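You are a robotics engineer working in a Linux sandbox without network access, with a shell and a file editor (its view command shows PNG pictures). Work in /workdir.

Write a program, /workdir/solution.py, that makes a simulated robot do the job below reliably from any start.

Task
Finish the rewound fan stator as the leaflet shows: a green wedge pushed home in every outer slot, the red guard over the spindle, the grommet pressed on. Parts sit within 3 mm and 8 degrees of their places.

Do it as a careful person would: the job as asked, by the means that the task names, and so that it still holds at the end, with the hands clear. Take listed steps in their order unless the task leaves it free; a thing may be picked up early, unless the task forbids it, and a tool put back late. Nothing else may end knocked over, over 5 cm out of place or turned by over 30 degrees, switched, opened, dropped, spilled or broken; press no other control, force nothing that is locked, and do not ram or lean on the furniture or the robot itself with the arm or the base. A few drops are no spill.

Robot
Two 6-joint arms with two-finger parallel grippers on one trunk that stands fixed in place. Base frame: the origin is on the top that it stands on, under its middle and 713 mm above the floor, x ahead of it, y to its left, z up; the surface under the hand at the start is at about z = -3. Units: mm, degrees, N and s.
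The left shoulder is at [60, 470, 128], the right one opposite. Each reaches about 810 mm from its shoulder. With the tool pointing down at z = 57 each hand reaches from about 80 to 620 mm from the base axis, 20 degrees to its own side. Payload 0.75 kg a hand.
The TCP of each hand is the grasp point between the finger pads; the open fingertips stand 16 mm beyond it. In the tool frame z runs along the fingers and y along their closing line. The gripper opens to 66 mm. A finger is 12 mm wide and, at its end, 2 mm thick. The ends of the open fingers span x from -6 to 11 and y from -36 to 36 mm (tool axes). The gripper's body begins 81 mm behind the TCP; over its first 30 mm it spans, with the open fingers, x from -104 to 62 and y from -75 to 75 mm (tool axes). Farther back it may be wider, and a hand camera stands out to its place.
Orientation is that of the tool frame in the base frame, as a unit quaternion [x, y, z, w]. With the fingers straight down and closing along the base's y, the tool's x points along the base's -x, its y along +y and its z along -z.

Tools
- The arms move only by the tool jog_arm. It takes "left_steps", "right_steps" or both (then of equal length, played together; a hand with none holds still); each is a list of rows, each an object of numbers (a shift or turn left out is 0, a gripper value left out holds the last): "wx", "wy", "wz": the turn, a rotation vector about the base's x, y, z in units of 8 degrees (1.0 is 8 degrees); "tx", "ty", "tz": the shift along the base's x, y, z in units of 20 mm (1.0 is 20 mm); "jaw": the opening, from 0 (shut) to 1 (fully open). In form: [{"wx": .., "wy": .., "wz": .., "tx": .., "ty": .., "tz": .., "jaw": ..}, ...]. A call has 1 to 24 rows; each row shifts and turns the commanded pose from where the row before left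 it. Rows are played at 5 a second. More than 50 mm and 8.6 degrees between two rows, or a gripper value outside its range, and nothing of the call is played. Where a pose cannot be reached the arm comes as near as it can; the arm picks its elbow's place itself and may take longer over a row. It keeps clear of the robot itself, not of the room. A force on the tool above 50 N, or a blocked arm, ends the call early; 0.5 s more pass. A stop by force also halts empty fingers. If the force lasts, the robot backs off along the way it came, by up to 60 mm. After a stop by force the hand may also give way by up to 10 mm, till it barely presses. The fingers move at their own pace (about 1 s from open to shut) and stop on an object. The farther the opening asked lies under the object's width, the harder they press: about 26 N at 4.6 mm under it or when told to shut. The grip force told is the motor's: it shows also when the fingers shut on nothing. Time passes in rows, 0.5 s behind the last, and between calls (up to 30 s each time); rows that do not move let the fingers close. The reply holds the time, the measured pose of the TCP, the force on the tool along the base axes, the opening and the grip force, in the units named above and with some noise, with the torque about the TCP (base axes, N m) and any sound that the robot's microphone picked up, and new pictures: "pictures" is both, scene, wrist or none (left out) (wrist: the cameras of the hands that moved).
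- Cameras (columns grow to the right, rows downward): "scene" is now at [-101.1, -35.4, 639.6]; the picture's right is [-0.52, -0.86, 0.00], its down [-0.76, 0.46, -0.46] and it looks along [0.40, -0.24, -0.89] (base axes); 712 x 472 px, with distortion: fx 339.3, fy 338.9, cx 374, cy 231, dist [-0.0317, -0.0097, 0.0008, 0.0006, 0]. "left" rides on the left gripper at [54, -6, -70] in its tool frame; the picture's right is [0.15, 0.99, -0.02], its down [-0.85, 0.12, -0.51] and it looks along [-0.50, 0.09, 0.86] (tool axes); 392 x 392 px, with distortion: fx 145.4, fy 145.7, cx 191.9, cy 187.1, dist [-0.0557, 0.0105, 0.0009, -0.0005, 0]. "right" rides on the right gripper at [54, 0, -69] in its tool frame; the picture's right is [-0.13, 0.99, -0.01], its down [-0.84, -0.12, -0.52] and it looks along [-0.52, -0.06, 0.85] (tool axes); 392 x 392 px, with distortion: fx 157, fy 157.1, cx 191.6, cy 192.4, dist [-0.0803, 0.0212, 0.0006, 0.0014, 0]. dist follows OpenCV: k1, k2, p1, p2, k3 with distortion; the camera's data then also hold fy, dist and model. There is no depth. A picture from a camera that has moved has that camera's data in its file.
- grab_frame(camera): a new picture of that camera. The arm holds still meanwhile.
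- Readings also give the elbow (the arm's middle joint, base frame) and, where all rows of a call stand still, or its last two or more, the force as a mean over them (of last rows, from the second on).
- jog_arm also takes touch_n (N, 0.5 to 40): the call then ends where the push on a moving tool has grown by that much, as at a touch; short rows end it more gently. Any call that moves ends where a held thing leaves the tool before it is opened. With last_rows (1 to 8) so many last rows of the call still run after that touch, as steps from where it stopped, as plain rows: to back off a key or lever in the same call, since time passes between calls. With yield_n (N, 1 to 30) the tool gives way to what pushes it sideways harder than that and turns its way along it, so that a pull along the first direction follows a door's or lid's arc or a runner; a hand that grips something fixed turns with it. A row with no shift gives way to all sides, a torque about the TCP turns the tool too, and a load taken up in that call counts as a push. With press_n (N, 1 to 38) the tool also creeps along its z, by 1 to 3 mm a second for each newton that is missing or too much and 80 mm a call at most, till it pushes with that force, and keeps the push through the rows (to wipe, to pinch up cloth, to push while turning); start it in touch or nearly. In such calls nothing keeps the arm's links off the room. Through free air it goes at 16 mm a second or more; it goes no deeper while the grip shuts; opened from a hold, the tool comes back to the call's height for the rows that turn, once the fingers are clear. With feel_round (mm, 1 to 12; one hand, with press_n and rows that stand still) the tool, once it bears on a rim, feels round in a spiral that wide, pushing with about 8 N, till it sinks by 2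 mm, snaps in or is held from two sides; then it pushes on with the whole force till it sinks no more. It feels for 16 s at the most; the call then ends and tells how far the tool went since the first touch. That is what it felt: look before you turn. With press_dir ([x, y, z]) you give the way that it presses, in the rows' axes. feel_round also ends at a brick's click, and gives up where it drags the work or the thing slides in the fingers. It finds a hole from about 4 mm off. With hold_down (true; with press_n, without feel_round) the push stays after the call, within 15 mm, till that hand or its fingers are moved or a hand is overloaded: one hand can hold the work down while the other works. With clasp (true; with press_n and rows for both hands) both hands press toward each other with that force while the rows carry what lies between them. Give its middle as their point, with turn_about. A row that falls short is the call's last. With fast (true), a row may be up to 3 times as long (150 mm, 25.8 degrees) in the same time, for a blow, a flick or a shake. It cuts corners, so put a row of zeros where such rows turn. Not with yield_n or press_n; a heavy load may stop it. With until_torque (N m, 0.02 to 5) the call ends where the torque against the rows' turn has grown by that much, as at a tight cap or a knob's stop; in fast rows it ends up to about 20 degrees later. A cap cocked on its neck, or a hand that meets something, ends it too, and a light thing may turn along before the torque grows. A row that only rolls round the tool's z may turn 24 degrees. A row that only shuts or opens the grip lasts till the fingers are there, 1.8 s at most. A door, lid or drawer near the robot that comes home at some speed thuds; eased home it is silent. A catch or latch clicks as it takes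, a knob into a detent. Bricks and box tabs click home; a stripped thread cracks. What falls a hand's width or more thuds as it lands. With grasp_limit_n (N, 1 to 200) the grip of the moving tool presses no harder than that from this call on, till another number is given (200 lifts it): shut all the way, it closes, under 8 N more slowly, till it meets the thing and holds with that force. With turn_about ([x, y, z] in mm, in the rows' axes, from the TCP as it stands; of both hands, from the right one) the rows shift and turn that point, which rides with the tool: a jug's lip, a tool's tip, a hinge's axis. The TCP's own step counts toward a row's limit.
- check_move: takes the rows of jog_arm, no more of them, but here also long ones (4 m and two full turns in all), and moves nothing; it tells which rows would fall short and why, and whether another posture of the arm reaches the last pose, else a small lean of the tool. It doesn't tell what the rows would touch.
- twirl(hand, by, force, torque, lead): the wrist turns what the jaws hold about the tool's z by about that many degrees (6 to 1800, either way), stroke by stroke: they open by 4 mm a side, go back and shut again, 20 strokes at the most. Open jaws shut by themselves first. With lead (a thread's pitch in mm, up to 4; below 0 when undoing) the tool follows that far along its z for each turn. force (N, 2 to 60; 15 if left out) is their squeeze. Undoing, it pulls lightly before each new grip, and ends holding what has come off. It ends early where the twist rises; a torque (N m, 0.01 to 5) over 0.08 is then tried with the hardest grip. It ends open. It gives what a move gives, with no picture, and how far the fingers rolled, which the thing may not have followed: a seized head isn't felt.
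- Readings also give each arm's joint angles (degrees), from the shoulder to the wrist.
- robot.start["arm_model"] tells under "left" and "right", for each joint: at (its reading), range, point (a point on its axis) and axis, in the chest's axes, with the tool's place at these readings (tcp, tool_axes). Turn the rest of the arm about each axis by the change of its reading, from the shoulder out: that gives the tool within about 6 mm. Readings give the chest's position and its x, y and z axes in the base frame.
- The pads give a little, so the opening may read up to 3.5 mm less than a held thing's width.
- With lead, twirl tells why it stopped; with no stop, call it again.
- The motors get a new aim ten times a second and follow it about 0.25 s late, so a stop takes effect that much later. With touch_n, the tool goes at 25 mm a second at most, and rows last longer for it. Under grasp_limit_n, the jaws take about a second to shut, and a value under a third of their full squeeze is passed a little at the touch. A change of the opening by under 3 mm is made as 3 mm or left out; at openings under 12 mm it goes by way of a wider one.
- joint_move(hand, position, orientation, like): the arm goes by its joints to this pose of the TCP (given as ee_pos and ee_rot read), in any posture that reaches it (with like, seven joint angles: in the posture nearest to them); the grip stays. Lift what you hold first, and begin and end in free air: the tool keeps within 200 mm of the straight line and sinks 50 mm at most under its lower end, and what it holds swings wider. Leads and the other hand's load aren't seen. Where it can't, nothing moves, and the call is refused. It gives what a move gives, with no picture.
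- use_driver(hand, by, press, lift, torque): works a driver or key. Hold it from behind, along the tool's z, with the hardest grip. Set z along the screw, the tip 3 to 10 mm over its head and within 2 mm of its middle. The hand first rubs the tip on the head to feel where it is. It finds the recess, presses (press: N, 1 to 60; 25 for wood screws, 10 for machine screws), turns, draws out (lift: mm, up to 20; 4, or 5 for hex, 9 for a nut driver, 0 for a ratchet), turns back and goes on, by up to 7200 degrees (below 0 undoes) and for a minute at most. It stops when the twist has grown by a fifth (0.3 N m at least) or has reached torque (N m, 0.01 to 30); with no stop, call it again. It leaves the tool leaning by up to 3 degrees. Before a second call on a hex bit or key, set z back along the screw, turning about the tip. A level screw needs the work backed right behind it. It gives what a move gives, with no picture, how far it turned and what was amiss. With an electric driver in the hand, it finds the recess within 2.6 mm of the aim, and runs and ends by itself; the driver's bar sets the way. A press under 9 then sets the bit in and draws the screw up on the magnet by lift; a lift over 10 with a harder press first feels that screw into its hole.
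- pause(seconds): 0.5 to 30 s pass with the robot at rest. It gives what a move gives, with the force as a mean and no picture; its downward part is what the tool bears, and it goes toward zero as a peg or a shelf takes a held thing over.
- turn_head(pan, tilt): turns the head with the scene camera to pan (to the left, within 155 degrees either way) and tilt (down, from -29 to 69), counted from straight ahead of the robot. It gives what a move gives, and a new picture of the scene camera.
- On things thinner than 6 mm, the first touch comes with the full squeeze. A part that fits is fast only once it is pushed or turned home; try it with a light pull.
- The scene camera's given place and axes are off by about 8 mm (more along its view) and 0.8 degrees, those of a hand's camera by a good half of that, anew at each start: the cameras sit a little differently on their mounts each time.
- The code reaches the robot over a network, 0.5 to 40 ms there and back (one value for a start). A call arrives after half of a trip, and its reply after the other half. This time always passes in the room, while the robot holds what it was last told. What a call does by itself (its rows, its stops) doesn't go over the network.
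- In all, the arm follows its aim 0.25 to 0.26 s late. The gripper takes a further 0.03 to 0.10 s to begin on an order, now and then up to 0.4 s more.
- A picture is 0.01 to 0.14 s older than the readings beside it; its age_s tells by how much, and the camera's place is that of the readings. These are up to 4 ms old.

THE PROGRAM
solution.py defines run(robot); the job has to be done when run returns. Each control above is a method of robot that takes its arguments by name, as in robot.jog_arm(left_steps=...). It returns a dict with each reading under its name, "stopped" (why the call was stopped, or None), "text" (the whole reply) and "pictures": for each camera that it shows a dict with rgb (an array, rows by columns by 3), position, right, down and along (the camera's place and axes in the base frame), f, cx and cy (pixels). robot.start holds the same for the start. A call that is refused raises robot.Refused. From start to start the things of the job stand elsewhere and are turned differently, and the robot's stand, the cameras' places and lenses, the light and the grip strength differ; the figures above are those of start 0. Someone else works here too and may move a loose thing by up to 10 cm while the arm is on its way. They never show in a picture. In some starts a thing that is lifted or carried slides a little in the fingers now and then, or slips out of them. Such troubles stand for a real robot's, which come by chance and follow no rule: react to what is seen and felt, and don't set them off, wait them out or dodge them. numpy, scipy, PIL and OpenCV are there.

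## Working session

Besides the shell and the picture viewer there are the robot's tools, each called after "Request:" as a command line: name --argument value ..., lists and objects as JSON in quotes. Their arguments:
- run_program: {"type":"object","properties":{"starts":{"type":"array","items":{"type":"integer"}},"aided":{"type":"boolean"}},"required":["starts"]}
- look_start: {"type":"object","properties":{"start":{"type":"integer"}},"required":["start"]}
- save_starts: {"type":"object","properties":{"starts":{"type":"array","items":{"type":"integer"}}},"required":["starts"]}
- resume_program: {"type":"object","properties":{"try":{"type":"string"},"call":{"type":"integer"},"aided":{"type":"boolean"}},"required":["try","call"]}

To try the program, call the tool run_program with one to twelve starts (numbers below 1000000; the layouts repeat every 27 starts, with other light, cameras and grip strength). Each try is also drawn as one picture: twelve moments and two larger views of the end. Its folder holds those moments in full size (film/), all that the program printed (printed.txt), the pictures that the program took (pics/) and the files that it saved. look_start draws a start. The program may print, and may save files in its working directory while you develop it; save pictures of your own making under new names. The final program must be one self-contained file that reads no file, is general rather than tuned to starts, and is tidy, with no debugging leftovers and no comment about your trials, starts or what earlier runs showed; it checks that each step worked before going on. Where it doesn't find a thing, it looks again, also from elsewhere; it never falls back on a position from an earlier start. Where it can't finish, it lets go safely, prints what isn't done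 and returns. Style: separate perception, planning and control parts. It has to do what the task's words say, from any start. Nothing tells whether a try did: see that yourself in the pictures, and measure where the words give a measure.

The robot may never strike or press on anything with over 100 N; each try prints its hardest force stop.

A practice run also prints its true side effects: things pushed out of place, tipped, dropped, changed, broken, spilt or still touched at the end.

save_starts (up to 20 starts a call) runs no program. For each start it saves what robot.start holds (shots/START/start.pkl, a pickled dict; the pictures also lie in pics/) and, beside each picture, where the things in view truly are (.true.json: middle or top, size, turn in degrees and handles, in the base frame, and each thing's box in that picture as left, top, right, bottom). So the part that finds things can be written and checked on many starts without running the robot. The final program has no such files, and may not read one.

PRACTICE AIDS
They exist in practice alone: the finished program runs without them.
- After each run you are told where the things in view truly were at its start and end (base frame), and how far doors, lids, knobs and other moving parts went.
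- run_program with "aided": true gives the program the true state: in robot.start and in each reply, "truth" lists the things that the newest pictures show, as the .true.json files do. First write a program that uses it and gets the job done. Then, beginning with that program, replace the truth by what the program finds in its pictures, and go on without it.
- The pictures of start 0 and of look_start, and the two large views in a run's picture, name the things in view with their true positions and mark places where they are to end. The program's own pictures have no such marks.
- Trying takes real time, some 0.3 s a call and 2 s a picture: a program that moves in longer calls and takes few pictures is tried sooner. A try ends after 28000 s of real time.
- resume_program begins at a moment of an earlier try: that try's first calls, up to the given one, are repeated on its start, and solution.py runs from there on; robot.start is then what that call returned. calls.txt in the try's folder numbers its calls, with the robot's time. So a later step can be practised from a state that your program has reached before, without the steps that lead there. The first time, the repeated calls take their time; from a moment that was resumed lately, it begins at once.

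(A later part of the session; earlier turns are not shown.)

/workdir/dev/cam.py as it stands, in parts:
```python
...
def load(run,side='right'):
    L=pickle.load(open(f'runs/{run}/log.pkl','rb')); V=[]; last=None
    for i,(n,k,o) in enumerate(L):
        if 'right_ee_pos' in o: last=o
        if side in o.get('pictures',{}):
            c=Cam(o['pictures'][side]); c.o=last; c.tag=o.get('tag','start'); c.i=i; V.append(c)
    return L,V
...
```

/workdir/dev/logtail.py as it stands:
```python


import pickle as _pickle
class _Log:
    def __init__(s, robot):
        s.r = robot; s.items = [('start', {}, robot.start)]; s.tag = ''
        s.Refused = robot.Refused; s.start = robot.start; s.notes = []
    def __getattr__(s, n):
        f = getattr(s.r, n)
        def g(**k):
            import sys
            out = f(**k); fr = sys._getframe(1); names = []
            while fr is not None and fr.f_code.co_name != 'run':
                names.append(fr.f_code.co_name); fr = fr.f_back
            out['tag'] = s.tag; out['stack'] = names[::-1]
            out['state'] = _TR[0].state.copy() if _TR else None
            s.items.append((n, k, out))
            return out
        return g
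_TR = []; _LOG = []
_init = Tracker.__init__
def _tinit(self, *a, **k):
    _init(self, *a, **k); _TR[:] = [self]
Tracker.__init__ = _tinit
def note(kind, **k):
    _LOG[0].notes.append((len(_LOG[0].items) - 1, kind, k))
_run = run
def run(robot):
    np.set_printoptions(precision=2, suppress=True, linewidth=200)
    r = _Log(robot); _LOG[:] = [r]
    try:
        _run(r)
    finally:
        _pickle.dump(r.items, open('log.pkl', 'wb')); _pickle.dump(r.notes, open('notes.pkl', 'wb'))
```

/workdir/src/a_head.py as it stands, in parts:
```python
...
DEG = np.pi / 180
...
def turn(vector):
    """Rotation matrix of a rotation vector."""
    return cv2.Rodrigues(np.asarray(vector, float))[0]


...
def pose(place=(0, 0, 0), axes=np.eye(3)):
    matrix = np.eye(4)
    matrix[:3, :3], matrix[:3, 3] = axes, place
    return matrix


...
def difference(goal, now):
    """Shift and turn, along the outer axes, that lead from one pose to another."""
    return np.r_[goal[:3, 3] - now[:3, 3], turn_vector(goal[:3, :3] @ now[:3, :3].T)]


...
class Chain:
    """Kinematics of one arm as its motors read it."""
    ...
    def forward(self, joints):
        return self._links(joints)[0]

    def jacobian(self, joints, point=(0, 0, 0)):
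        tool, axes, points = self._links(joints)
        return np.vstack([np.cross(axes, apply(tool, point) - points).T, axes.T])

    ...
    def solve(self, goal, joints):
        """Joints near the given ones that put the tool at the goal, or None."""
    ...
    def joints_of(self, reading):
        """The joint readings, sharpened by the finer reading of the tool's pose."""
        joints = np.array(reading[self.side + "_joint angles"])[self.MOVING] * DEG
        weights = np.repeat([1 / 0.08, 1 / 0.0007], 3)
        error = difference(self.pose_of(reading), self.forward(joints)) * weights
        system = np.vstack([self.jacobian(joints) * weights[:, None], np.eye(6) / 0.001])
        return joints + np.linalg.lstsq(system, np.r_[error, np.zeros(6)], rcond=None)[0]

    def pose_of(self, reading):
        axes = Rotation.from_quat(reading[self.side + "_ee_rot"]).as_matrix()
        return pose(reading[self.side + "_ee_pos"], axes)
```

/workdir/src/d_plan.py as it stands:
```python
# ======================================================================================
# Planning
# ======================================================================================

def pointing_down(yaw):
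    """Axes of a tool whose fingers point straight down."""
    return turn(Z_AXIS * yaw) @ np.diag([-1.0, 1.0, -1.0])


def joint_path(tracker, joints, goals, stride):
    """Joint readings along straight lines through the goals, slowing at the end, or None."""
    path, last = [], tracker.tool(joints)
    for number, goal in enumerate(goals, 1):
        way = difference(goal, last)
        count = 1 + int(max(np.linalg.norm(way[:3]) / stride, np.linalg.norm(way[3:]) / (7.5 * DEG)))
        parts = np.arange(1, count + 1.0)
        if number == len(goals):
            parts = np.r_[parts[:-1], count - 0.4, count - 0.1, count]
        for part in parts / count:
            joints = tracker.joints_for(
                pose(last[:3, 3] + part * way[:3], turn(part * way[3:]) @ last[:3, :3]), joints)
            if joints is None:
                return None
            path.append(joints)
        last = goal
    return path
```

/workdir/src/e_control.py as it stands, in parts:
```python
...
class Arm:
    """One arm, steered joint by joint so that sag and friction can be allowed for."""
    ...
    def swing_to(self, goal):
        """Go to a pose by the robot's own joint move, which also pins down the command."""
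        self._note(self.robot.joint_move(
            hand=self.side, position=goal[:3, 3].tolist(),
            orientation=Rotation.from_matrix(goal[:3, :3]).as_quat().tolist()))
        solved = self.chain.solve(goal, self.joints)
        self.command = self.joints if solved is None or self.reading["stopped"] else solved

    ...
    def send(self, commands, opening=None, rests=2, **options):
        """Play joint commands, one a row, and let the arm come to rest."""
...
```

```bash
cd /workdir; cut -c1-260 runs/009_start1/out.txt
```

```text
look 14 True (np.int64(63), 66) [ 186.44 -127.03    4.75] [-85.32  -0.01]
[-0.45  0.09 -0.19]
True
look 22 True (np.int64(48), 54) [ 186.59 -127.16    4.93] [-85.3   -0.01]
7 [-0.44 -0.04  0.66]
4 [-0.4  -0.6  -0.04]
2 [ 0.14 -0.2  -0.82]
0 [-0.29  1.7   0.37]
relaxed [ 0.06 -0.14  0.34]
look 33 True (np.int64(50), 51) [ 186.71 -127.34    5.13] [-85.32  -0.01]
shut 1.3 26.0 [ 0.12 -0.69  0.29]
look 35 True (np.int64(45), 46) [ 186.68 -127.38    5.07] [-85.32  -0.01]
nose [ 2.99 -0.3  40.38]
[-1.16 -0.65 -0.52] 1.1
look 37 True (np.int64(132), 132) [ 186.79 -127.48    5.06] [-85.35   0.07]
look 38 True (np.int64(165), 166) [ 186.9  -127.46    5.16] [-85.37   0.05]
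probe 58.5 0 -4.0 [[58.58 57.2  58.72 58.6  58.64 58.59 57.79 57.93]
 [ 0.13  0.87 -0.88  0.05 -0.41 -0.25  0.65  0.49]
 [ 6.86  5.52  2.52  0.71  0.74 -0.64 -0.86 -0.92]] 1.1
probe 57.5 0 -5.5 [[57.13 57.03 57.93 57.56 57.45 57.66 57.04 56.45 56.45]
 [ 0.64  0.15 -0.11  0.24  0.26  0.09  0.66 -0.13 -0.37]
 [ 7.41  5.6   2.78  2.39  0.02 -0.68 -1.41 -3.07 -5.05]] 1.3
look 66 True (np.int64(135), 135) [ 186.91 -127.52    5.21] [-85.37   0.  ]
probe 57 0 -5.5 [[57.39 56.36 56.77 57.17 57.24 56.71 56.85 56.33 56.43]
 [-0.11  1.06  0.62  0.61  0.02  0.85  0.43 -0.17 -0.34]
 [ 6.55  5.93  3.45  2.    0.61 -0.11 -2.54 -3.34 -5.31]] 1.3
look 81 True (np.int64(137), 137) [ 186.82 -127.51    5.2 ] [-85.38  -0.03]
probe 56.5 0 -5.5 [[56.7  55.98 56.24 56.8  56.3  56.85 56.67 56.23 56.42]
 [-0.26  0.66  0.22  0.16  0.59  0.14 -0.34  0.14 -0.08]
 [ 6.73  5.11  3.65  2.18  0.57 -1.47 -2.85 -3.83 -5.62]] 1.3
look 95 True (np.int64(135), 135) [ 186.93 -127.53    5.26] [-85.39  -0.04]
probe 56 0 -5.5 [[56.56 56.48 56.84 56.03 56.89 55.65 56.51 56.38 55.64]
 [-0.44 -0.72 -0.21 -0.63  1.2   0.22  0.48 -0.14  0.24]
 [ 6.27  4.13  2.46  2.49  0.33 -0.14 -2.58 -3.57 -4.82]] 1.1
look 115 True (np.int64(137), 137) [ 186.93 -127.53    5.28] [-85.38  -0.05]
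probe 55.5 0 -5.5 [[55.9  55.09 55.37 55.04 55.12 55.52 55.19 55.59 55.53]
 [-0.29  0.3   0.76  0.81  0.52  0.24  0.92  0.32  0.19]
 [ 5.89  5.29  4.29  1.84  0.95 -0.73 -2.45 -3.8  -5.47]] 1.1
look 132 True (np.int64(135), 136) [ 186.88 -127.52    5.29] [-85.36  -0.04]
probe 55 0 -5.5 [[55.96 54.77 55.   55.31 55.19 54.45 55.56 55.48 55.31]
 [-0.59  0.37  0.13 -0.11 -0.04  0.72 -0.3   0.5   0.6 ]
 [ 6.24  4.74  3.38  2.09  0.89 -0.   -1.97 -3.77 -5.24]] 1.3
look 149 True (np.int64(135), 136) [ 187.02 -127.46    5.28] [-85.39  -0.03]
probe 54.5 0 -5.5 [[54.28 54.42 55.31 54.75 56.05 54.76 54.7  54.64 55.11]
 [ 1.06  0.02  0.02  1.55 -0.82 -0.08  0.05  0.51 -0.2 ]
 [ 7.61  6.07  2.74  2.21 -0.29 -1.68 -1.89 -2.88 -6.4 ]] 1.3
look 169 True (np.int64(135), 135) [ 186.97 -127.42    5.31] [-85.39  -0.01]
probe 54 0 -5.5 [[53.79 53.54 54.31 54.09 54.6  54.41 55.02 54.67 55.11]
 [ 1.48  1.08 -0.47 -0.    1.01  1.36  0.73  1.7   0.93]
 [ 6.16  5.68  3.3   1.8  -0.38 -0.77 -2.59 -3.14 -5.65]] 1.3
look 189 True (np.int64(136), 136) [ 187.19 -127.34    5.34] [-85.41   0.16]
probe 53 0 -5.5 [[53.64 52.93 52.71 54.15 52.97 53.89 54.42 54.49 53.92]
 [-0.55  0.5   1.11 -1.31  0.92 -0.04  0.16  1.07  1.4 ]
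 [ 5.47  5.51  3.83  1.16  0.15 -0.74 -3.12 -3.85 -4.24]] 1.3
look 208 True (np.int64(132), 135) [ 187.25 -127.3     5.35] [-85.42   0.37]
probe 52 0 -4.0 [[50.72 52.01 52.53 51.95 52.3  51.99 51.61 52.12]
 [ 1.46  0.36  0.21  0.97  0.5   1.07  1.    0.21]
 [ 7.49  4.95  3.67  2.15  0.58 -0.32 -0.76 -0.72]] 1.1
probe 50 0 -4.0 [[50.63 50.88 51.08 50.58 50.31 50.77 50.24 49.34]
 [ 1.52  0.16  0.5   1.26  0.38  0.25  0.76  1.14]
 [ 6.7   5.36  3.72  2.47 -0.51 -0.5  -0.51 -0.59]] 1.3
probe 55.8 1 -5.5 [[55.94 56.51 55.21 55.32 55.17 55.85 55.9  55.4  55.86]
 [ 1.01  1.88  2.18  2.    1.55  1.7   1.56  1.01  0.86]
 [ 6.65  5.16  2.92  2.64  1.79 -0.84 -1.38 -5.15 -5.15]] 1.3
look 247 True (np.int64(136), 137) [ 187.36 -127.2     5.34] [-85.43   0.65]
probe 55.8 2 -5.5 [[55.59 55.82 55.73 56.69 55.98 56.44 54.97 55.75 56.06]
 [ 2.7   2.73  1.93  2.4   3.62  1.05  1.78  2.37  1.91]
 [ 7.18  6.22  3.52  1.82  0.89 -1.72 -1.82 -3.51 -5.37]] 1.3
look 266 True (np.int64(105), 134) [ 187.31 -127.24    5.34] [-85.44   0.78]
probe 55.8 3 -5.5 [[55.96 55.7  55.58 56.07 55.96 56.04 55.25 55.44 55.96]
 [ 3.63  4.01  3.69  3.76  3.45  3.76  2.4   2.86  2.78]
 [ 5.81  5.72  4.55  2.76  1.1   0.28 -2.65 -2.83 -5.71]] 1.3
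look 282 True (np.int64(94), 134) [ 187.28 -127.24    5.35] [-85.44   0.89]
probe 55.8 -1 -2.5 [[54.87 56.52 56.68 56.02 55.57 55.41 55.72]
 [ 0.01 -1.53 -1.54 -0.84 -0.27  0.11 -0.21]
 [ 7.43  4.63  3.32  2.02  1.2   0.8   0.73]] 1.1
probe 55.8 -2 -2.5 [[55.93 55.63 56.62 56.72 56.23 56.04 56.49]
 [-1.5  -2.09 -1.57 -1.17 -0.59 -0.64 -0.66]
 [ 6.41  4.6   3.91  1.92  0.83  0.77  0.67]] 1.1
probe 55.8 -3 -2.5 [[56.75 56.42 56.02 56.29 56.54 56.53 56.62]
 [-2.56 -2.03 -2.58 -2.43 -1.42 -0.9  -0.92]
 [ 6.14  5.34  3.34  2.94  1.4   0.74  0.65]] 1.1
probe 55.8 8 2.0 [[54.87 55.15 55.14 55.23]
 [ 9.28  9.01  8.94  8.91]
 [ 6.52  5.24  4.84  4.75]] 1.1
look 334 True (np.int64(123), 145) [ 187.06 -127.27    5.28] [-85.39   1.15]
press 0 [56.13  0.13 -5.85] [3.41, 5.88, 3.71] 1.1 ]
press 0 [56.35  0.14 -7.98] [1.86, 4.5, 5.83] 1.1 ]
press 0 [56.19  0.21 -8.94] [1.35, 2.93, 6.82] 1.1 ]
press 0 [56.18  0.23 -8.96] [1.22, 2.78, 6.69] 1.1 ]
press 1.5 [ 56.42   0.31 -10.06] [1.55, 2.29, 7.07] 1.1 ]
press 1.5 [ 56.1    0.25 -11.77] [1.83, 2.18, 7.06] 1.1 ]
press 1.5 [ 56.05   0.39 -13.27] [1.36, 2.05, 7.19] 1.1 ]
press 1.5 [ 56.     0.53 -14.66] [1.78, 1.85, 8.12] 1.1 ]
press 1.5 [ 56.29   0.24 -15.17] [1.73, 1.07, 9.11] 1.1 ]
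press 3.0 [ 56.08   0.5  -15.8 ] [2.22, 3.61, 10.75] 1.1 ]
press 4.5 [ 56.24   0.44 -17.35] [2.96, 4.5, 10.92] 1.1 ]
press 4.5 [ 56.17   0.55 -18.35] [2.39, 3.62, 10.99] 1.1 ]
press 4.5 [ 55.99   0.63 -19.36] [2.47, 3.56, 11.09] 1.1 ]
heard: snap
press 4.5 [ 56.3    0.61 -19.95] [2.04, 3.47, 11.54] 1.1 ]
press 6.0 [ 56.38   0.6  -20.18] [1.44, 1.62, 14.55] 1.1 ]
press 7.5 [ 56.74   0.41 -20.86] [-0.58, -1.77, 11.59] 1.3 ]
press 9.0 [ 56.81   0.38 -21.06] [-0.04, 0.31, 16.97] 1.3 ]
press 10.5 [ 56.81   0.28 -21.14] [0.11, 1.16, 18.59] 1.3 ]
press 12.0 [ 56.81   0.28 -21.36] [3.2, 4.01, 23.75] 1.3 ]
press 13.5 [ 56.81   0.28 -21.36] [0.9, -0.79, 20.92] 1.3 ]
press 15.0 [ 56.94   0.56 -21.64] [2.33, 3.48, 24.12] 1.3 ]
look 370 True (np.int64(109), 110) [ 187.32 -127.54    5.44] [-85.4    1.24]
[ 56.44   1.16 -20.02]
look 372 True (np.int64(144), 146) [ 187.36 -127.51    5.44] [-85.42   1.3 ]
look 373 True (np.int64(262), 265) [ 186.99 -127.44    5.32] [-85.4    1.32]
[{'name': 'green slot wedge', 'centre': [161.0, -57.0, 19.0], 'size': [2.0, 6.0, 32.0], 'yaw': 93.0, 'tilt': 0, 'foot_top_z': [3.0, 35.0]}, {'name': 'green slot wedge', 'centre': [160.0, 2.0, 19.0], 'size': [2.0, 6.0, 32.0], 'yaw': -85.0, 'tilt': 0, 'foot_top_
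8 [-0.21  1.22 -6.91] [-0.06, -6.86, 1.43]
6 [-0.45 -0.38 -6.21] [-0.56, -3.97, 2.98]
4 [-0.53  0.09 -3.78] [-0.73, 2.25, 5.41]
2 [-0.68 -0.05 -1.77] [0.48, -4.74, 2.65]
0 [-0.62  0.56  0.72] [-0.38, 2.42, 5.16]
-2 [-0.91  0.47  1.89] [0.06, 1.06, 6.88]
-4 [-0.91  0.47  1.98] [-0.25, 0.88, 20.01]
-6 [-0.99  0.5   1.96] [-0.21, -2.39, 27.7]
-8 [-1.03  0.47  1.98] [-0.82, -5.25, 36.2]
-10 [-1.04  0.41  2.  ] [-0.57, -8.55, 44.28]
```

```bash
cd /workdir; cat > dev/cmds.py <<'E'
import pickle
def commands(L,ch):
    """list of (index, cmd joints, measured joints, reply, kwargs)"""
    out=[];C=None
    for i,(n,k,o) in enumerate(L):
        if 'right_ee_pos' not in o: continue
        q=ch.joints_of(o)
        if n=='joint_move' and k['hand']=='right': C=pose(k['position'],Rotation.from_quat(k['orientation']).as_matrix())
        if n=='jog_arm' and C is not None:
            for r in k.get('right_steps',[]):
                v=np.array([r.get(a,0) for a in('tx','ty','tz','wx','wy','wz')]); C=pose(C[:3,3]+20*v[:3],turn(v[3:]*8*DEG)@C[:3,:3])
        if o.get('stopped'): C=ch.pose_of(o)
        if C is not None: out.append((i,ch.solve(C,q),q,o,k))
    return out
E
cat > dev/a10.py <<'E'
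exec(open('src/a_head.py').read()+open('src/b_track.py').read()+open('dev/cmds.py').read())
np.set_printoptions(precision=2,suppress=True,linewidth=200,sign=' ',floatmode='fixed')
L=pickle.load(open('runs/009_start1/log.pkl','rb')); ch=Chain(L[0][2],'right'); C=commands(L,ch)
for a,b in zip(C[95:150],C[96:151]):
    print(b[0],b[3]['stack'][-3][:6],'lag',(b[1]-b[2])/DEG,'dcmd',(b[1]-a[1])/DEG,'dq',(b[2]-a[2])/DEG)
for i,c,q,o,k in C[-9:-1]+C[355:368]:
    J=ch.jacobian(q);J[:3]/=1000
    print((c-q)/DEG,J.T@np.r_[o['right_wrist_force'],o['right_ft_torque']])
E
python dev/a10.py
```

```text
97 travel lag [ 0.26 -1.87  0.50 -0.03 -0.43  0.25] dcmd [ 0.44 -0.93  2.93 -0.49 -3.03  0.47] dq [ 0.37 -0.93  1.93 -0.62 -2.79  0.80]
98 step_t lag [ 0.24 -0.03 -0.25 -0.11  0.09  0.19] dcmd [-0.09  2.05 -0.68  0.01  0.57 -0.22] dq [-0.08  0.21  0.08  0.09  0.05 -0.16]
99 step_t lag [ 0.21 -0.92 -0.16  0.11 -0.07  0.10] dcmd [-0.08 -0.90  0.08  0.12 -0.49 -0.15] dq [-0.04 -0.01 -0.02 -0.10 -0.34 -0.07]
100 step_t lag [ 0.15 -0.91 -0.19  0.23  0.31  0.01] dcmd [-0.04 -0.01 -0.02  0.18  0.43 -0.14] dq [ 0.02 -0.02  0.02  0.06  0.05 -0.04]
101 step_t lag [ 0.17 -0.93 -0.18  0.31  0.41 -0.04] dcmd [ 0.02 -0.02  0.02  0.09  0.10 -0.05] dq [ 0.00  0.00  0.00  0.00  0.00  0.00]
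102 step_t lag [ 0.12 -0.87 -0.22  0.40 -0.10 -0.12] dcmd [-0.00  0.00  0.00  0.10  0.11 -0.06] dq [ 0.05 -0.06  0.05  0.02  0.61  0.02]
103 step_t lag [ 0.21 -0.95 -0.15  0.15 -0.68 -0.03] dcmd [ 0.05 -0.06  0.05  0.01 -0.55  0.03] dq [-0.04  0.02 -0.02  0.26  0.02 -0.06]
104 step_t lag [ 0.25 -0.96 -0.18 -0.18 -0.13  0.27] dcmd [-0.04  0.02 -0.02 -0.39 -0.17 -0.05] dq [-0.08  0.03  0.00 -0.07 -0.71 -0.35]
105 step_t lag [ 0.18 -0.93 -0.19  0.23  0.32  0.40] dcmd [-0.08  0.03  0.00  0.50  0.48  0.32] dq [-0.01  0.00  0.02  0.09  0.04  0.18]
106 step_t lag [ 0.14 -0.10 -0.18  0.09  0.06  0.23] dcmd [-0.01  1.13  0.02 -0.20  0.01 -0.14] dq [ 0.03  0.29  0.01 -0.06  0.26  0.04]
107 step_t lag [ 0.18 -0.26 -0.13 -0.05 -0.48  0.54] dcmd [ 0.03  0.25  0.01 -0.06 -0.56  0.29] dq [-0.01  0.41 -0.04  0.08 -0.02 -0.03]
108 step_t lag [ 0.25 -0.27 -0.20 -0.17 -0.39  0.35] dcmd [-0.01  0.26 -0.04 -0.16 -0.07 -0.26] dq [-0.08  0.27  0.03 -0.04 -0.16 -0.07]
109 step_t lag [ 0.20 -0.99 -0.16  0.08 -0.47  0.19] dcmd [-0.08 -0.71  0.03  0.52 -0.11 -0.30] dq [-0.03  0.01 -0.02  0.28 -0.03 -0.14]
110 step_t lag [ 0.28 -0.14 -0.21  0.05 -0.24  0.25] dcmd [-0.03  1.19 -0.02 -0.35 -0.11  0.10] dq [-0.11  0.34  0.03 -0.33 -0.34  0.03]
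111 step_t lag [ 0.25 -0.04 -0.16  0.06 -0.04  0.29] dcmd [-0.11  0.20  0.03  0.54  0.16 -0.28] dq [-0.08  0.10 -0.02  0.54 -0.03 -0.32]
112 step_t lag [ 0.28 -0.19 -0.19 -0.10 -0.02  0.54] dcmd [-0.08  0.28 -0.02 -0.21 -0.03  0.24] dq [-0.11  0.42  0.01 -0.05 -0.06 -0.01]
113 step_t lag [ 0.17 -0.04 -0.23  0.21 -0.37  0.03] dcmd [-0.11  0.28  0.01  0.46 -0.40 -0.56] dq [-0.01  0.13  0.05  0.14 -0.04 -0.05]
114 step_t lag [ 0.20 -0.05 -0.13  0.11 -0.34  0.05] dcmd [-0.01  0.24  0.05  0.01 -0.17 -0.03] dq [-0.03  0.25 -0.04  0.12 -0.20 -0.06]
115 look lag [ 0.20 -0.08 -0.12  0.11 -0.34  0.05] dcmd [ 0.00 -0.00  0.00  0.00 -0.00 -0.00] dq [-0.00  0.03 -0.01 -0.00  0.00  0.00]
116 travel lag [ 0.25 -1.76 -0.67  0.03  0.02  0.18] dcmd [-0.03 -3.25 -2.52 -0.09  3.98  0.26] dq [-0.08 -1.57 -1.98 -0.02  3.62  0.14]
117 travel lag [ 0.49 -1.78  0.52 -0.31 -0.61  0.64] dcmd [ 0.72 -0.97  3.11 -1.00 -3.23  0.91] dq [ 0.48 -0.95  1.92 -0.66 -2.60  0.45]
118 step_t lag [ 0.36 -0.28 -0.13 -0.15 -0.26  0.34] dcmd [-0.27  2.02 -0.64  0.67 -0.04 -0.60] dq [-0.15  0.52  0.01  0.51 -0.39 -0.30]
119 step_t lag [ 0.24 -1.98 -0.14 -0.43 -0.36  0.41] dcmd [-0.15 -1.73  0.01 -0.24  0.55  0.04] dq [-0.03 -0.03  0.01  0.04  0.65 -0.03]
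120 step_t lag [ 0.20 -1.94 -0.19 -0.09 -0.71  0.29] dcmd [-0.03 -0.11  0.01 -0.07 -0.48 -0.03] dq [ 0.02 -0.16  0.06 -0.40 -0.13  0.09]
121 step_t lag [ 0.25 -1.83 -0.06  0.15 -0.44  0.19] dcmd [ 0.02 -0.08  0.06  0.35 -0.26 -0.15] dq [-0.04 -0.19 -0.07  0.11 -0.54 -0.06]
122 step_t lag [ 0.21 -0.10 -0.18  0.11 -0.07  0.18] dcmd [-0.04  1.79 -0.07  0.12  0.53 -0.10] dq [ 0.00  0.06  0.05  0.16  0.17 -0.08]
123 step_t lag [ 0.26 -0.28 -0.08 -0.10 -0.63  0.33] dcmd [ 0.00  0.26  0.05 -0.16 -0.54  0.18] dq [-0.05  0.45 -0.04  0.04  0.02  0.03]
124 step_t lag [ 0.18 -0.13 -0.11 -0.06 -0.43  0.34] dcmd [-0.05  0.27 -0.04  0.04 -0.05  0.03] dq [ 0.04  0.12 -0.02  0.00 -0.25  0.02]
125 step_t lag [ 0.28  0.05 -0.19 -0.03 -0.11  0.63] dcmd [ 0.04  0.30 -0.02  0.00  0.14 -0.40] dq [-0.07  0.12  0.07 -0.03 -0.18 -0.70]
126 step_t lag [ 0.21 -0.11 -0.13  0.17 -0.10  0.27] dcmd [-0.07  0.26  0.07  0.23 -0.18  0.30] dq [ 0.01  0.43  0.00  0.04 -0.19  0.66]
127 step_t lag [ 0.17 -0.07 -0.10  0.21  0.02  0.15] dcmd [ 0.01  0.22  0.00  0.00  0.16 -0.15] dq [ 0.05  0.18 -0.02 -0.04  0.04 -0.03]
128 step_t lag [ 0.24 -0.03 -0.13 -0.05 -0.30  0.21] dcmd [ 0.05  0.34 -0.02 -0.25 -0.30  0.04] dq [-0.03  0.29  0.00  0.01  0.02 -0.02]
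129 step_t lag [ 0.22 -0.11 -0.11  0.23 -0.31  0.17] dcmd [-0.03  0.23  0.00  0.23 -0.26 -0.03] dq [-0.01  0.31 -0.02 -0.05 -0.24  0.01]
130 step_t lag [ 0.23 -0.08 -0.13  0.21 -0.02  0.08] dcmd [-0.01  0.27 -0.02  0.03  0.37 -0.03] dq [-0.01  0.23  0.01  0.05  0.08  0.05]
131 step_t lag [ 0.19 -0.09 -0.15  0.24 -0.41  0.10] dcmd [-0.01  0.26  0.01  0.03 -0.50 -0.04] dq [ 0.03  0.28  0.02 -0.00 -0.11 -0.06]
132 look lag [ 0.20 -0.12 -0.13  0.21 -0.40  0.11] dcmd [ 0.00  0.00  0.00  0.00 -0.00 -0.00] dq [-0.01  0.04 -0.02  0.03 -0.00 -0.01]
133 travel lag [ 0.30 -1.85 -0.40 -0.13 -0.12  0.56] dcmd [ 0.02 -3.32 -2.56 -0.28  3.88  0.29] dq [-0.08 -1.60 -2.29  0.06  3.59 -0.17]
134 travel lag [ 0.54 -1.92  0.66 -0.44 -0.66  0.65] dcmd [ 0.69 -0.98  3.18 -0.78 -3.25  0.77] dq [ 0.45 -0.91  2.12 -0.48 -2.70  0.68]
135 step_t lag [ 0.32 -0.09 -0.14 -0.21  0.02  0.50] dcmd [-0.28  2.06 -0.66  0.33  0.62 -0.62] dq [-0.07  0.23  0.14  0.10 -0.07 -0.46]
136 step_t lag [ 0.21 -1.00  0.04  0.01 -0.41  0.20] dcmd [-0.07 -0.91  0.14  0.10 -0.68  0.28] dq [ 0.04  0.00 -0.03 -0.12 -0.25  0.58]
137 step_t lag [ 0.26 -0.98 -0.02 -0.00  0.15  0.16] dcmd [ 0.04  0.00 -0.03  0.14  0.59 -0.12] dq [-0.01 -0.02  0.02  0.15  0.03 -0.08]
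138 step_t lag [ 0.28 -1.00  0.01 -0.27  0.21  0.27] dcmd [-0.01 -0.02  0.02 -0.42  0.08 -0.10] dq [-0.03  0.01 -0.01 -0.16  0.01 -0.20]
139 step_t lag [ 0.25 -0.99 -0.00  0.04  0.22  0.28] dcmd [-0.03  0.01 -0.01  0.42  0.08 -0.05] dq [ 0.01 -0.01  0.00  0.12  0.08 -0.06]
140 step_t lag [ 0.30 -0.13 -0.02 -0.10 -0.39  0.22] dcmd [ 0.01  1.12  0.00 -0.17 -0.37 -0.09] dq [-0.05  0.26  0.02 -0.03  0.23 -0.03]
141 step_t lag [ 0.29 -0.18  0.02 -0.00 -0.39  0.42] dcmd [-0.05  0.23  0.02  0.22 -0.43  0.11] dq [-0.04  0.27 -0.01  0.13 -0.42 -0.10]
142 step_t lag [ 0.27 -0.08 -0.04 -0.15 -0.10  0.45] dcmd [-0.04  0.30 -0.01 -0.13  0.25 -0.10] dq [-0.02  0.20  0.04  0.02 -0.05 -0.12]
143 step_t lag [ 0.27 -0.13  0.02 -0.15 -0.57  0.61] dcmd [-0.02  0.19  0.04  0.02 -0.42  0.14] dq [-0.02  0.24 -0.02  0.02  0.05 -0.02]
144 step_t lag [ 0.22 -0.07  0.00  0.10 -0.55  0.50] dcmd [-0.02  0.28 -0.02  0.22 -0.08 -0.08] dq [ 0.03  0.21 -0.00 -0.03 -0.10  0.03]
145 step_t lag [ 0.26  0.09 -0.04 -0.15 -0.28  0.69] dcmd [ 0.03  0.27 -0.00 -0.23 -0.09  0.17] dq [-0.01  0.11  0.05  0.03 -0.36 -0.01]
146 step_t lag [ 0.32 -0.01  0.01 -0.19 -0.01  0.54] dcmd [-0.01  0.26  0.05  0.03  0.54  0.01] dq [-0.07  0.36 -0.01  0.06  0.26  0.15]
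147 step_t lag [ 0.29 -0.09  0.07  0.16 -0.55  0.04] dcmd [-0.07  0.29 -0.01  0.29 -0.71 -0.44] dq [-0.04  0.36 -0.06 -0.06 -0.17  0.07]
148 step_t lag [ 0.25 -0.05  0.02  0.24 -0.46 -0.08] dcmd [-0.04  0.30 -0.06  0.09 -0.03 -0.12] dq [ 0.00  0.27 -0.02  0.01 -0.11 -0.00]
149 look lag [ 0.24 -0.10  0.03  0.24 -0.45 -0.09] dcmd [ 0.00 -0.00  0.00  0.00 -0.00 -0.00] dq [ 0.01  0.05 -0.01  0.00 -0.01  0.00]
150 travel lag [ 0.35 -1.79 -0.27 -0.18 -0.42  0.53] dcmd [ 0.01 -3.34 -2.55 -0.38  4.13  0.44] dq [-0.09 -1.66 -2.24  0.04  4.10 -0.17]
151 travel lag [ 0.58 -1.81  0.57 -0.24 -0.44  0.79] dcmd [ 0.67 -0.90  3.05 -0.62 -3.42  0.53] dq [ 0.44 -0.88  2.21 -0.56 -3.40  0.28]
[ 1.09 -0.02  0.36 -0.62 -0.29  1.87] [ 0.26 -1.38 -1.79  0.15 -0.23  0.03]
[ 1.08 -0.15 -0.21 -0.55 -0.49  1.73] [-0.37  0.08  1.82 -0.06  1.23  0.05]
[ 1.07 -0.14  0.37 -0.56 -0.38  1.72] [ 0.20 -1.40 -1.66  0.11 -0.18  0.04]
[ 1.11 -0.07  0.50 -0.53 -0.64  1.73] [-0.04 -1.72 -1.44 -0.01  0.11  0.02]
[ 1.11  0.24  0.62 -0.53 -1.08  1.73] [ 0.02 -5.36 -4.04 -0.11  0.26 -0.03]
[ 1.13  0.68  0.61 -0.52 -1.34  1.70] [ 0.06 -7.04 -4.37 -0.12  0.92 -0.06]
[ 1.11  1.08  0.62 -0.47 -1.62  1.66] [ 0.03 -8.77 -4.85 -0.14  1.49 -0.05]
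[ 1.11  1.46  0.67 -0.48 -1.97  1.66] [ -0.11 -10.59  -5.16  -0.19   2.22  -0.05]
[ 0.73 -0.09  0.88 -0.22 -0.80  0.98] [-0.37 -2.67 -2.32 -0.12  0.07  0.04]
[ 0.73  0.07  0.88 -0.21 -0.58  0.97] [-0.10 -3.81 -4.25 -0.03 -0.61  0.04]
[ 0.74  0.25  0.69 -0.19 -0.18  0.96] [-0.49 -3.52 -4.48 -0.16 -0.93  0.05]
[ 0.71  0.31  0.73 -0.15 -0.24  0.93] [-0.15 -3.73 -3.98  0.01 -0.48  0.05]
[ 0.70  0.29  0.76 -0.15 -0.23  0.92] [-0.14 -3.50 -4.06 -0.09 -0.66  0.01]
[ 0.73  0.36  0.75 -0.14 -0.31  0.93] [-0.13 -3.67 -4.21 -0.04 -0.64  0.01]
[ 0.66  0.47  0.93 -0.02 -0.46  0.78] [-0.51 -4.90 -4.56 -0.14 -0.25  0.05]
[ 0.73  0.52  1.00 -0.09 -0.48  0.88] [ 0.16 -4.13 -2.69  0.09  0.04  0.03]
[ 0.72  0.65  1.18 -0.05 -0.63  0.86] [ 0.01 -5.56 -4.30 -0.07  0.19 -0.02]
[ 0.77  0.78  1.27 -0.15 -0.64  1.05] [ 0.24 -5.84 -4.93  0.07 -0.13 -0.02]
[ 0.77  0.89  1.33 -0.15 -0.58  1.05] [-0.68 -7.60 -7.47 -0.27 -0.76  0.08]
[ 0.77  1.02  1.44 -0.14 -0.62  1.05] [-0.55 -6.89 -5.58 -0.13 -0.23  0.05]
[ 0.79  1.07  1.55 -0.10 -0.57  1.05] [-0.41 -7.78 -7.39 -0.13 -0.67  0.06]
```

```bash
cd /workdir; cat > dev/exp2.py <<'E'

def run(robot):
    arm = Arm(robot, 'right'); ch = arm.chain
    out = open('out.txt', 'w')
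    def say(*a): print(*a, file=out, flush=True)
    G = pose((130, -110, 170), pointing_down(40 * DEG))
    arm.swing_to(G); A = arm.command.copy(); rng = np.random.default_rng(0)
    def anchor(name):
        robot.tag = 'anchor'; r = []
        for k in range(2):
            for sg in (1, -1):
                arm.send([A - sg * (3 + k) * DEG] * 2 + list(np.linspace(A - sg * 3 * DEG, A, 5))); r.append(A - arm.joints)
        r = np.array(r); say(name, r.mean(0) / DEG, (r[::2].mean(0) - r[1::2].mean(0)) / 2 / DEG, difference(G, ch.forward(A - r.mean(0))) * [1,1,1,57,57,57])
        robot.tag = 'after ' + name
    anchor('0')
    for i in range(60): arm.send([])
    anchor('zero')
    for i in range(60): arm.send([A + rng.normal(size=6) * 0.1 * DEG])
    anchor('tiny')
    for i in range(60): arm.send([A + rng.normal(size=6) * 1 * DEG])
    anchor('medium')
    for i in range(10): arm.send([A + rng.normal(size=6) * 1 * DEG for _ in range(22)])
    anchor('rows')
    for i in range(10): arm.send([A + rng.normal(size=6) * 0.1 * DEG for _ in range(22)])
    anchor('tinyrows')
    arm.swing_to(G); anchor('swing')
    for j in range(6):
        for st in (0.05, 0.25):
            arm.swing_to(G); robot.tag = f'st{j}_{st}'
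            c = A.copy(); c[j] += (1.5 if j == 1 else 0.6) * DEG; arm.send([c]); R = []
            for d in [1] * 12:
                c = c.copy(); c[j] += d * st * DEG; q = arm.joints; arm.send([c]); R.append([(c - arm.joints)[j], (arm.joints - q)[j], np.abs(np.delete(arm.joints - q, j)).max()])
            say(j, st); say(np.array(R).T / DEG)
    robot.tag = 'swings'
    for j in (0, 2, 4):
        c = A.copy(); R = []
        for d in [1] * 14:
            c = c.copy(); c[j] += 0.1 * DEG; q = arm.joints; arm.swing_to(ch.forward(c)); R.append([(c - arm.joints)[j], (arm.joints - q)[j], np.abs(np.delete(arm.joints - q, j)).max(), arm.reading['time_s'] * DEG])
        say('swing', j); say(np.array(R).T / DEG)
E
cat src/a_head.py src/b_track.py src/d_plan.py src/e_control.py dev/exp2.py dev/logtail.py > solution.py
```

```text
(no output)
```

Request:
run_program --starts '[0]' --aided true

```text
start 0: the program ran to its end; ended at 593 s after 440 calls; force stops 0; side effects: none; picture: runs/010_start0/film.png
truly, at the start (base frame, mm): red guard disc middle [307.0, 82.0, 14.0], turned -140.0 degrees; black rubber grommet middle [335.0, -384.0, 13.0], turned -68.0 degrees; green slot wedge middle [254.0, -68.0, 23.0], turned -82.0 degrees; green slot wedge middle [250.0, -35.0, 23.0], turned 96.0 degrees; green slot wedge middle [245.0, -1.0, 23.0], turned 98.0 degrees; green slot wedge middle [297.0, -63.0, 23.0], turned -82.0 degrees; green slot wedge middle [292.0, -29.0, 23.0], turned 96.0 degrees; green slot wedge middle [293.0, 22.0, 23.0], turned 96.0 degrees; rewound fan stator middle [290.0, -169.0, 61.0], turned -82.0 degrees; stator leaflet middle [491.0, -137.0, 125.0], turned -82.0 degrees; wedging board middle [290.0, -169.0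, 17.0], turned -82.0 degrees
truly, at the end (base frame, mm): red guard disc middle [307.0, 82.0, 14.0], turned -140.0 degrees; black rubber grommet middle [335.0, -384.0, 13.0], turned -68.0 degrees; green slot wedge middle [254.0, -68.0, 23.0], turned -82.0 degrees; green slot wedge middle [250.0, -35.0, 23.0], turned 96.0 degrees; green slot wedge middle [245.0, -1.0, 23.0], turned 98.0 degrees; green slot wedge middle [297.0, -63.0, 23.0], turned -82.0 degrees; green slot wedge middle [292.0, -29.0, 23.0], turned 96.0 degrees; green slot wedge middle [293.0, 22.0, 23.0], turned 96.0 degrees; green slot wedge middle [267.0, -286.0, 23.0], turned 88.0 degrees; green slot wedge middle [270.0, -307.0, 23.0], turned 120.0 degrees; green slot wedge middle [273.0, -334.0, 23.0], turned 111.0 degrees; green slot wedge middle [300.0, -269.0, 23.0], turned -62.0 degrees; green slot wedge middle [309.0, -324.0, 23.0], turned -88.0 degrees; green slot wedge middle [357.0, -332.0, 23.0], turned -106.0 degrees; rewound fan stator middle [290.0, -169.0, 61.0], turned -82.0 degrees; wedging board middle [290.0, -169.0, 17.0], turned -82.0 degrees
```

```bash
cd /workdir; cat runs/010_start0/out.txt
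```

```text
0 [-0.04 -0.98 -0.35  0.06 -0.03 -0.08] [0.05 0.97 0.34 0.18 0.33 0.1 ] [ 0.28  0.99  8.04  1.34 -0.2   0.03]
zero [ 0.06 -1.02 -0.34 -0.01 -0.04  0.01] [0.1  0.94 0.29 0.1  0.32 0.14] [-0.15  1.07  8.26  1.37 -0.28  0.05]
tiny [ 0.09 -0.98 -0.42  0.09  0.02 -0.01] [0.13 0.85 0.56 0.13 0.18 0.2 ] [-0.67  1.33  8.44  1.37 -0.18  0.08]
medium [ 0.05 -0.91 -0.62  0.1   0.16 -0.05] [0.12 0.99 0.32 0.08 0.19 0.02] [-0.33  1.75  8.95  1.36 -0.16  0.08]
rows [-0.04 -0.89 -0.36  0.14 -0.14 -0.11] [ 0.06  0.92  0.41  0.1   0.24 -0.01] [ 0.06  1.53  7.54  1.38 -0.13  0.04]
tinyrows [ 0.15 -0.8  -0.77  0.2   0.21  0.01] [0.23 0.93 0.36 0.13 0.34 0.2 ] [-1.22  2.5   9.01  1.36 -0.07  0.11]
swing [ 0.01 -0.97 -0.55  0.09  0.16 -0.2 ] [0.1  0.96 0.37 0.15 0.14 0.04] [-0.1   1.3   9.    1.34 -0.17  0.19]
0 0.05
[[ 0.16  0.21  0.26  0.31  0.26  0.19  0.08  0.06  0.11  0.16  0.21  0.28]
 [ 0.    0.    0.    0.    0.09  0.13  0.16  0.07  0.    0.    0.   -0.02]
 [ 0.    0.    0.    0.    0.03  0.06  0.12  0.13  0.    0.    0.    0.23]]
0 0.25
[[ 0.02  0.17  0.22  0.26  0.29 -0.02  0.23  0.21  0.24  0.26  0.34  0.26]
 [ 0.27  0.1   0.21  0.21  0.22  0.56  0.    0.27  0.22  0.23  0.17  0.33]
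 [ 0.15  0.11  0.03  0.04  0.08  0.19  0.    0.02  0.07  0.04  0.05  0.02]]
1 0.05
[[-0.24 -0.2  -0.15 -0.1  -0.11 -0.06 -0.01  0.04  0.06  0.11 -0.17 -0.15]
 [ 0.09  0.01  0.    0.    0.06  0.    0.    0.    0.03  0.    0.33  0.03]
 [ 0.05  0.01  0.    0.    0.06  0.    0.    0.    0.11  0.    0.09  0.03]]
1 0.25
[[-0.34 -0.08  0.09 -0.23  0.01 -0.43 -0.28 -0.04 -0.27 -0.02 -0.23 -0.  ]
 [ 0.   -0.02  0.09  0.57  0.01  0.69  0.1   0.01  0.48  0.    0.46  0.02]
 [ 0.    0.17  0.07  0.1   0.01  0.05  0.04  0.14  0.08  0.    0.14  0.02]]
2 0.05
[[ 0.13  0.04  0.09  0.14  0.19  0.24  0.12 -0.12 -0.05 -0.    0.02 -0.05]
 [ 0.    0.14  0.    0.    0.    0.    0.17  0.29 -0.01  0.    0.03  0.11]
 [ 0.    0.05  0.    0.    0.    0.    0.03  0.12  0.01  0.    0.02  0.04]]
2 0.25
[[ 0.02 -0.04  0.04 -0.03  0.11 -0.09 -0.17  0.03 -0.08 -0.17 -0.1  -0.  ]
 [ 0.31  0.32  0.17  0.32  0.11  0.45  0.33  0.05  0.35  0.34  0.18  0.15]
 [ 0.04  0.03  0.05  0.04  0.04  0.02  0.08  0.04  0.09  0.08  0.05  0.09]]
3 0.05
[[ 0.06  0.11  0.16  0.21  0.26  0.31  0.37  0.32  0.37  0.41 -0.2  -0.15]
 [ 0.    0.    0.    0.    0.    0.   -0.01  0.09  0.    0.01  0.66  0.  ]
 [ 0.    0.    0.    0.    0.    0.    0.05  0.36  0.    0.13  0.16  0.  ]]
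3 0.25
[[-0.09  0.15  0.39  0.12  0.37 -0.03  0.22  0.49  0.07  0.32  0.02  0.34]
 [ 0.67  0.01  0.02  0.51  0.    0.65  0.   -0.03  0.68  0.    0.55 -0.07]
 [ 0.07  0.23  0.13  0.16  0.    0.04  0.    0.07  0.09  0.    0.1   0.04]]
4 0.05
[[0.18 0.23 0.28 0.32 0.37 0.42 0.17 0.22 0.11 0.16 0.21 0.26]
 [0.05 0.   0.   0.01 0.   0.   0.3  0.   0.17 0.   0.   0.  ]
 [0.04 0.   0.   0.01 0.   0.   0.05 0.   0.02 0.   0.   0.  ]]
4 0.25
[[0.1  0.35 0.33 0.14 0.39 0.09 0.34 0.06 0.31 0.26 0.13 0.38]
 [0.52 0.   0.26 0.45 0.   0.55 0.   0.53 0.   0.3  0.38 0.  ]
 [0.09 0.   0.09 0.01 0.02 0.03 0.   0.08 0.05 0.06 0.04 0.  ]]
5 0.05
[[ 0.02  0.07  0.12  0.17  0.22  0.1   0.15  0.2   0.25  0.31  0.36  0.41]
 [ 0.    0.    0.    0.    0.    0.17  0.    0.    0.   -0.02  0.    0.  ]
 [ 0.    0.    0.    0.    0.    0.07  0.    0.    0.    0.03  0.    0.  ]]
5 0.25
[[ 0.47  0.21  0.37  0.62 -0.14  0.11  0.36  0.42  0.28  0.32  0.57  0.38]
 [ 0.    0.51  0.09  0.    1.01  0.    0.    0.19  0.4   0.21  0.    0.44]
 [ 0.    0.15  0.16  0.    0.12  0.    0.    0.14  0.13  0.14  0.    0.15]]
swing 0
[[  0.18   0.24   0.13   0.11   0.09   0.19   0.28   0.23   0.33   0.07   0.13   0.23   0.24   0.34]
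 [  0.     0.04   0.21   0.12   0.12   0.     0.01   0.15   0.     0.37   0.04   0.     0.09   0.  ]
 [  2.73   0.29   0.12   0.01   0.2    0.     0.01   0.05   0.     0.15   0.05   0.     0.1    0.  ]
 [562.8  563.6  564.3  565.1  565.8  566.6  567.3  568.1  568.8  569.6  570.3  571.   571.8  572.5 ]]
swing 2
[[ -0.35  -0.25  -0.15  -0.21  -0.13  -0.01   0.09  -0.13  -0.03   0.07   0.08   0.01  -0.01   0.  ]
 [ -0.04   0.     0.     0.15   0.03  -0.02   0.     0.32   0.     0.     0.09   0.16   0.12   0.09]
 [  0.71   0.06   0.     0.13   0.1    0.03   0.     0.08   0.     0.     0.03   0.02   0.06   0.05]
 [573.3  574.1  574.8  575.5  576.3  577.   577.8  578.5  579.3  580.   580.8  581.5  582.3  583.  ]]
swing 4
[[ -0.07   0.03   0.13   0.23   0.33   0.42  -0.05   0.05   0.15   0.25   0.35   0.45   0.22   0.32]
 [  0.22   0.     0.    -0.     0.     0.01   0.57   0.     0.     0.     0.     0.     0.33   0.  ]
 [  0.76   0.     0.     0.07   0.     0.01   0.1    0.     0.     0.     0.     0.     0.04   0.  ]
 [583.8  584.5  585.3  586.   586.8  587.5  588.3  589.   589.8  590.5  591.2  592.   592.7  593.5 ]]
```

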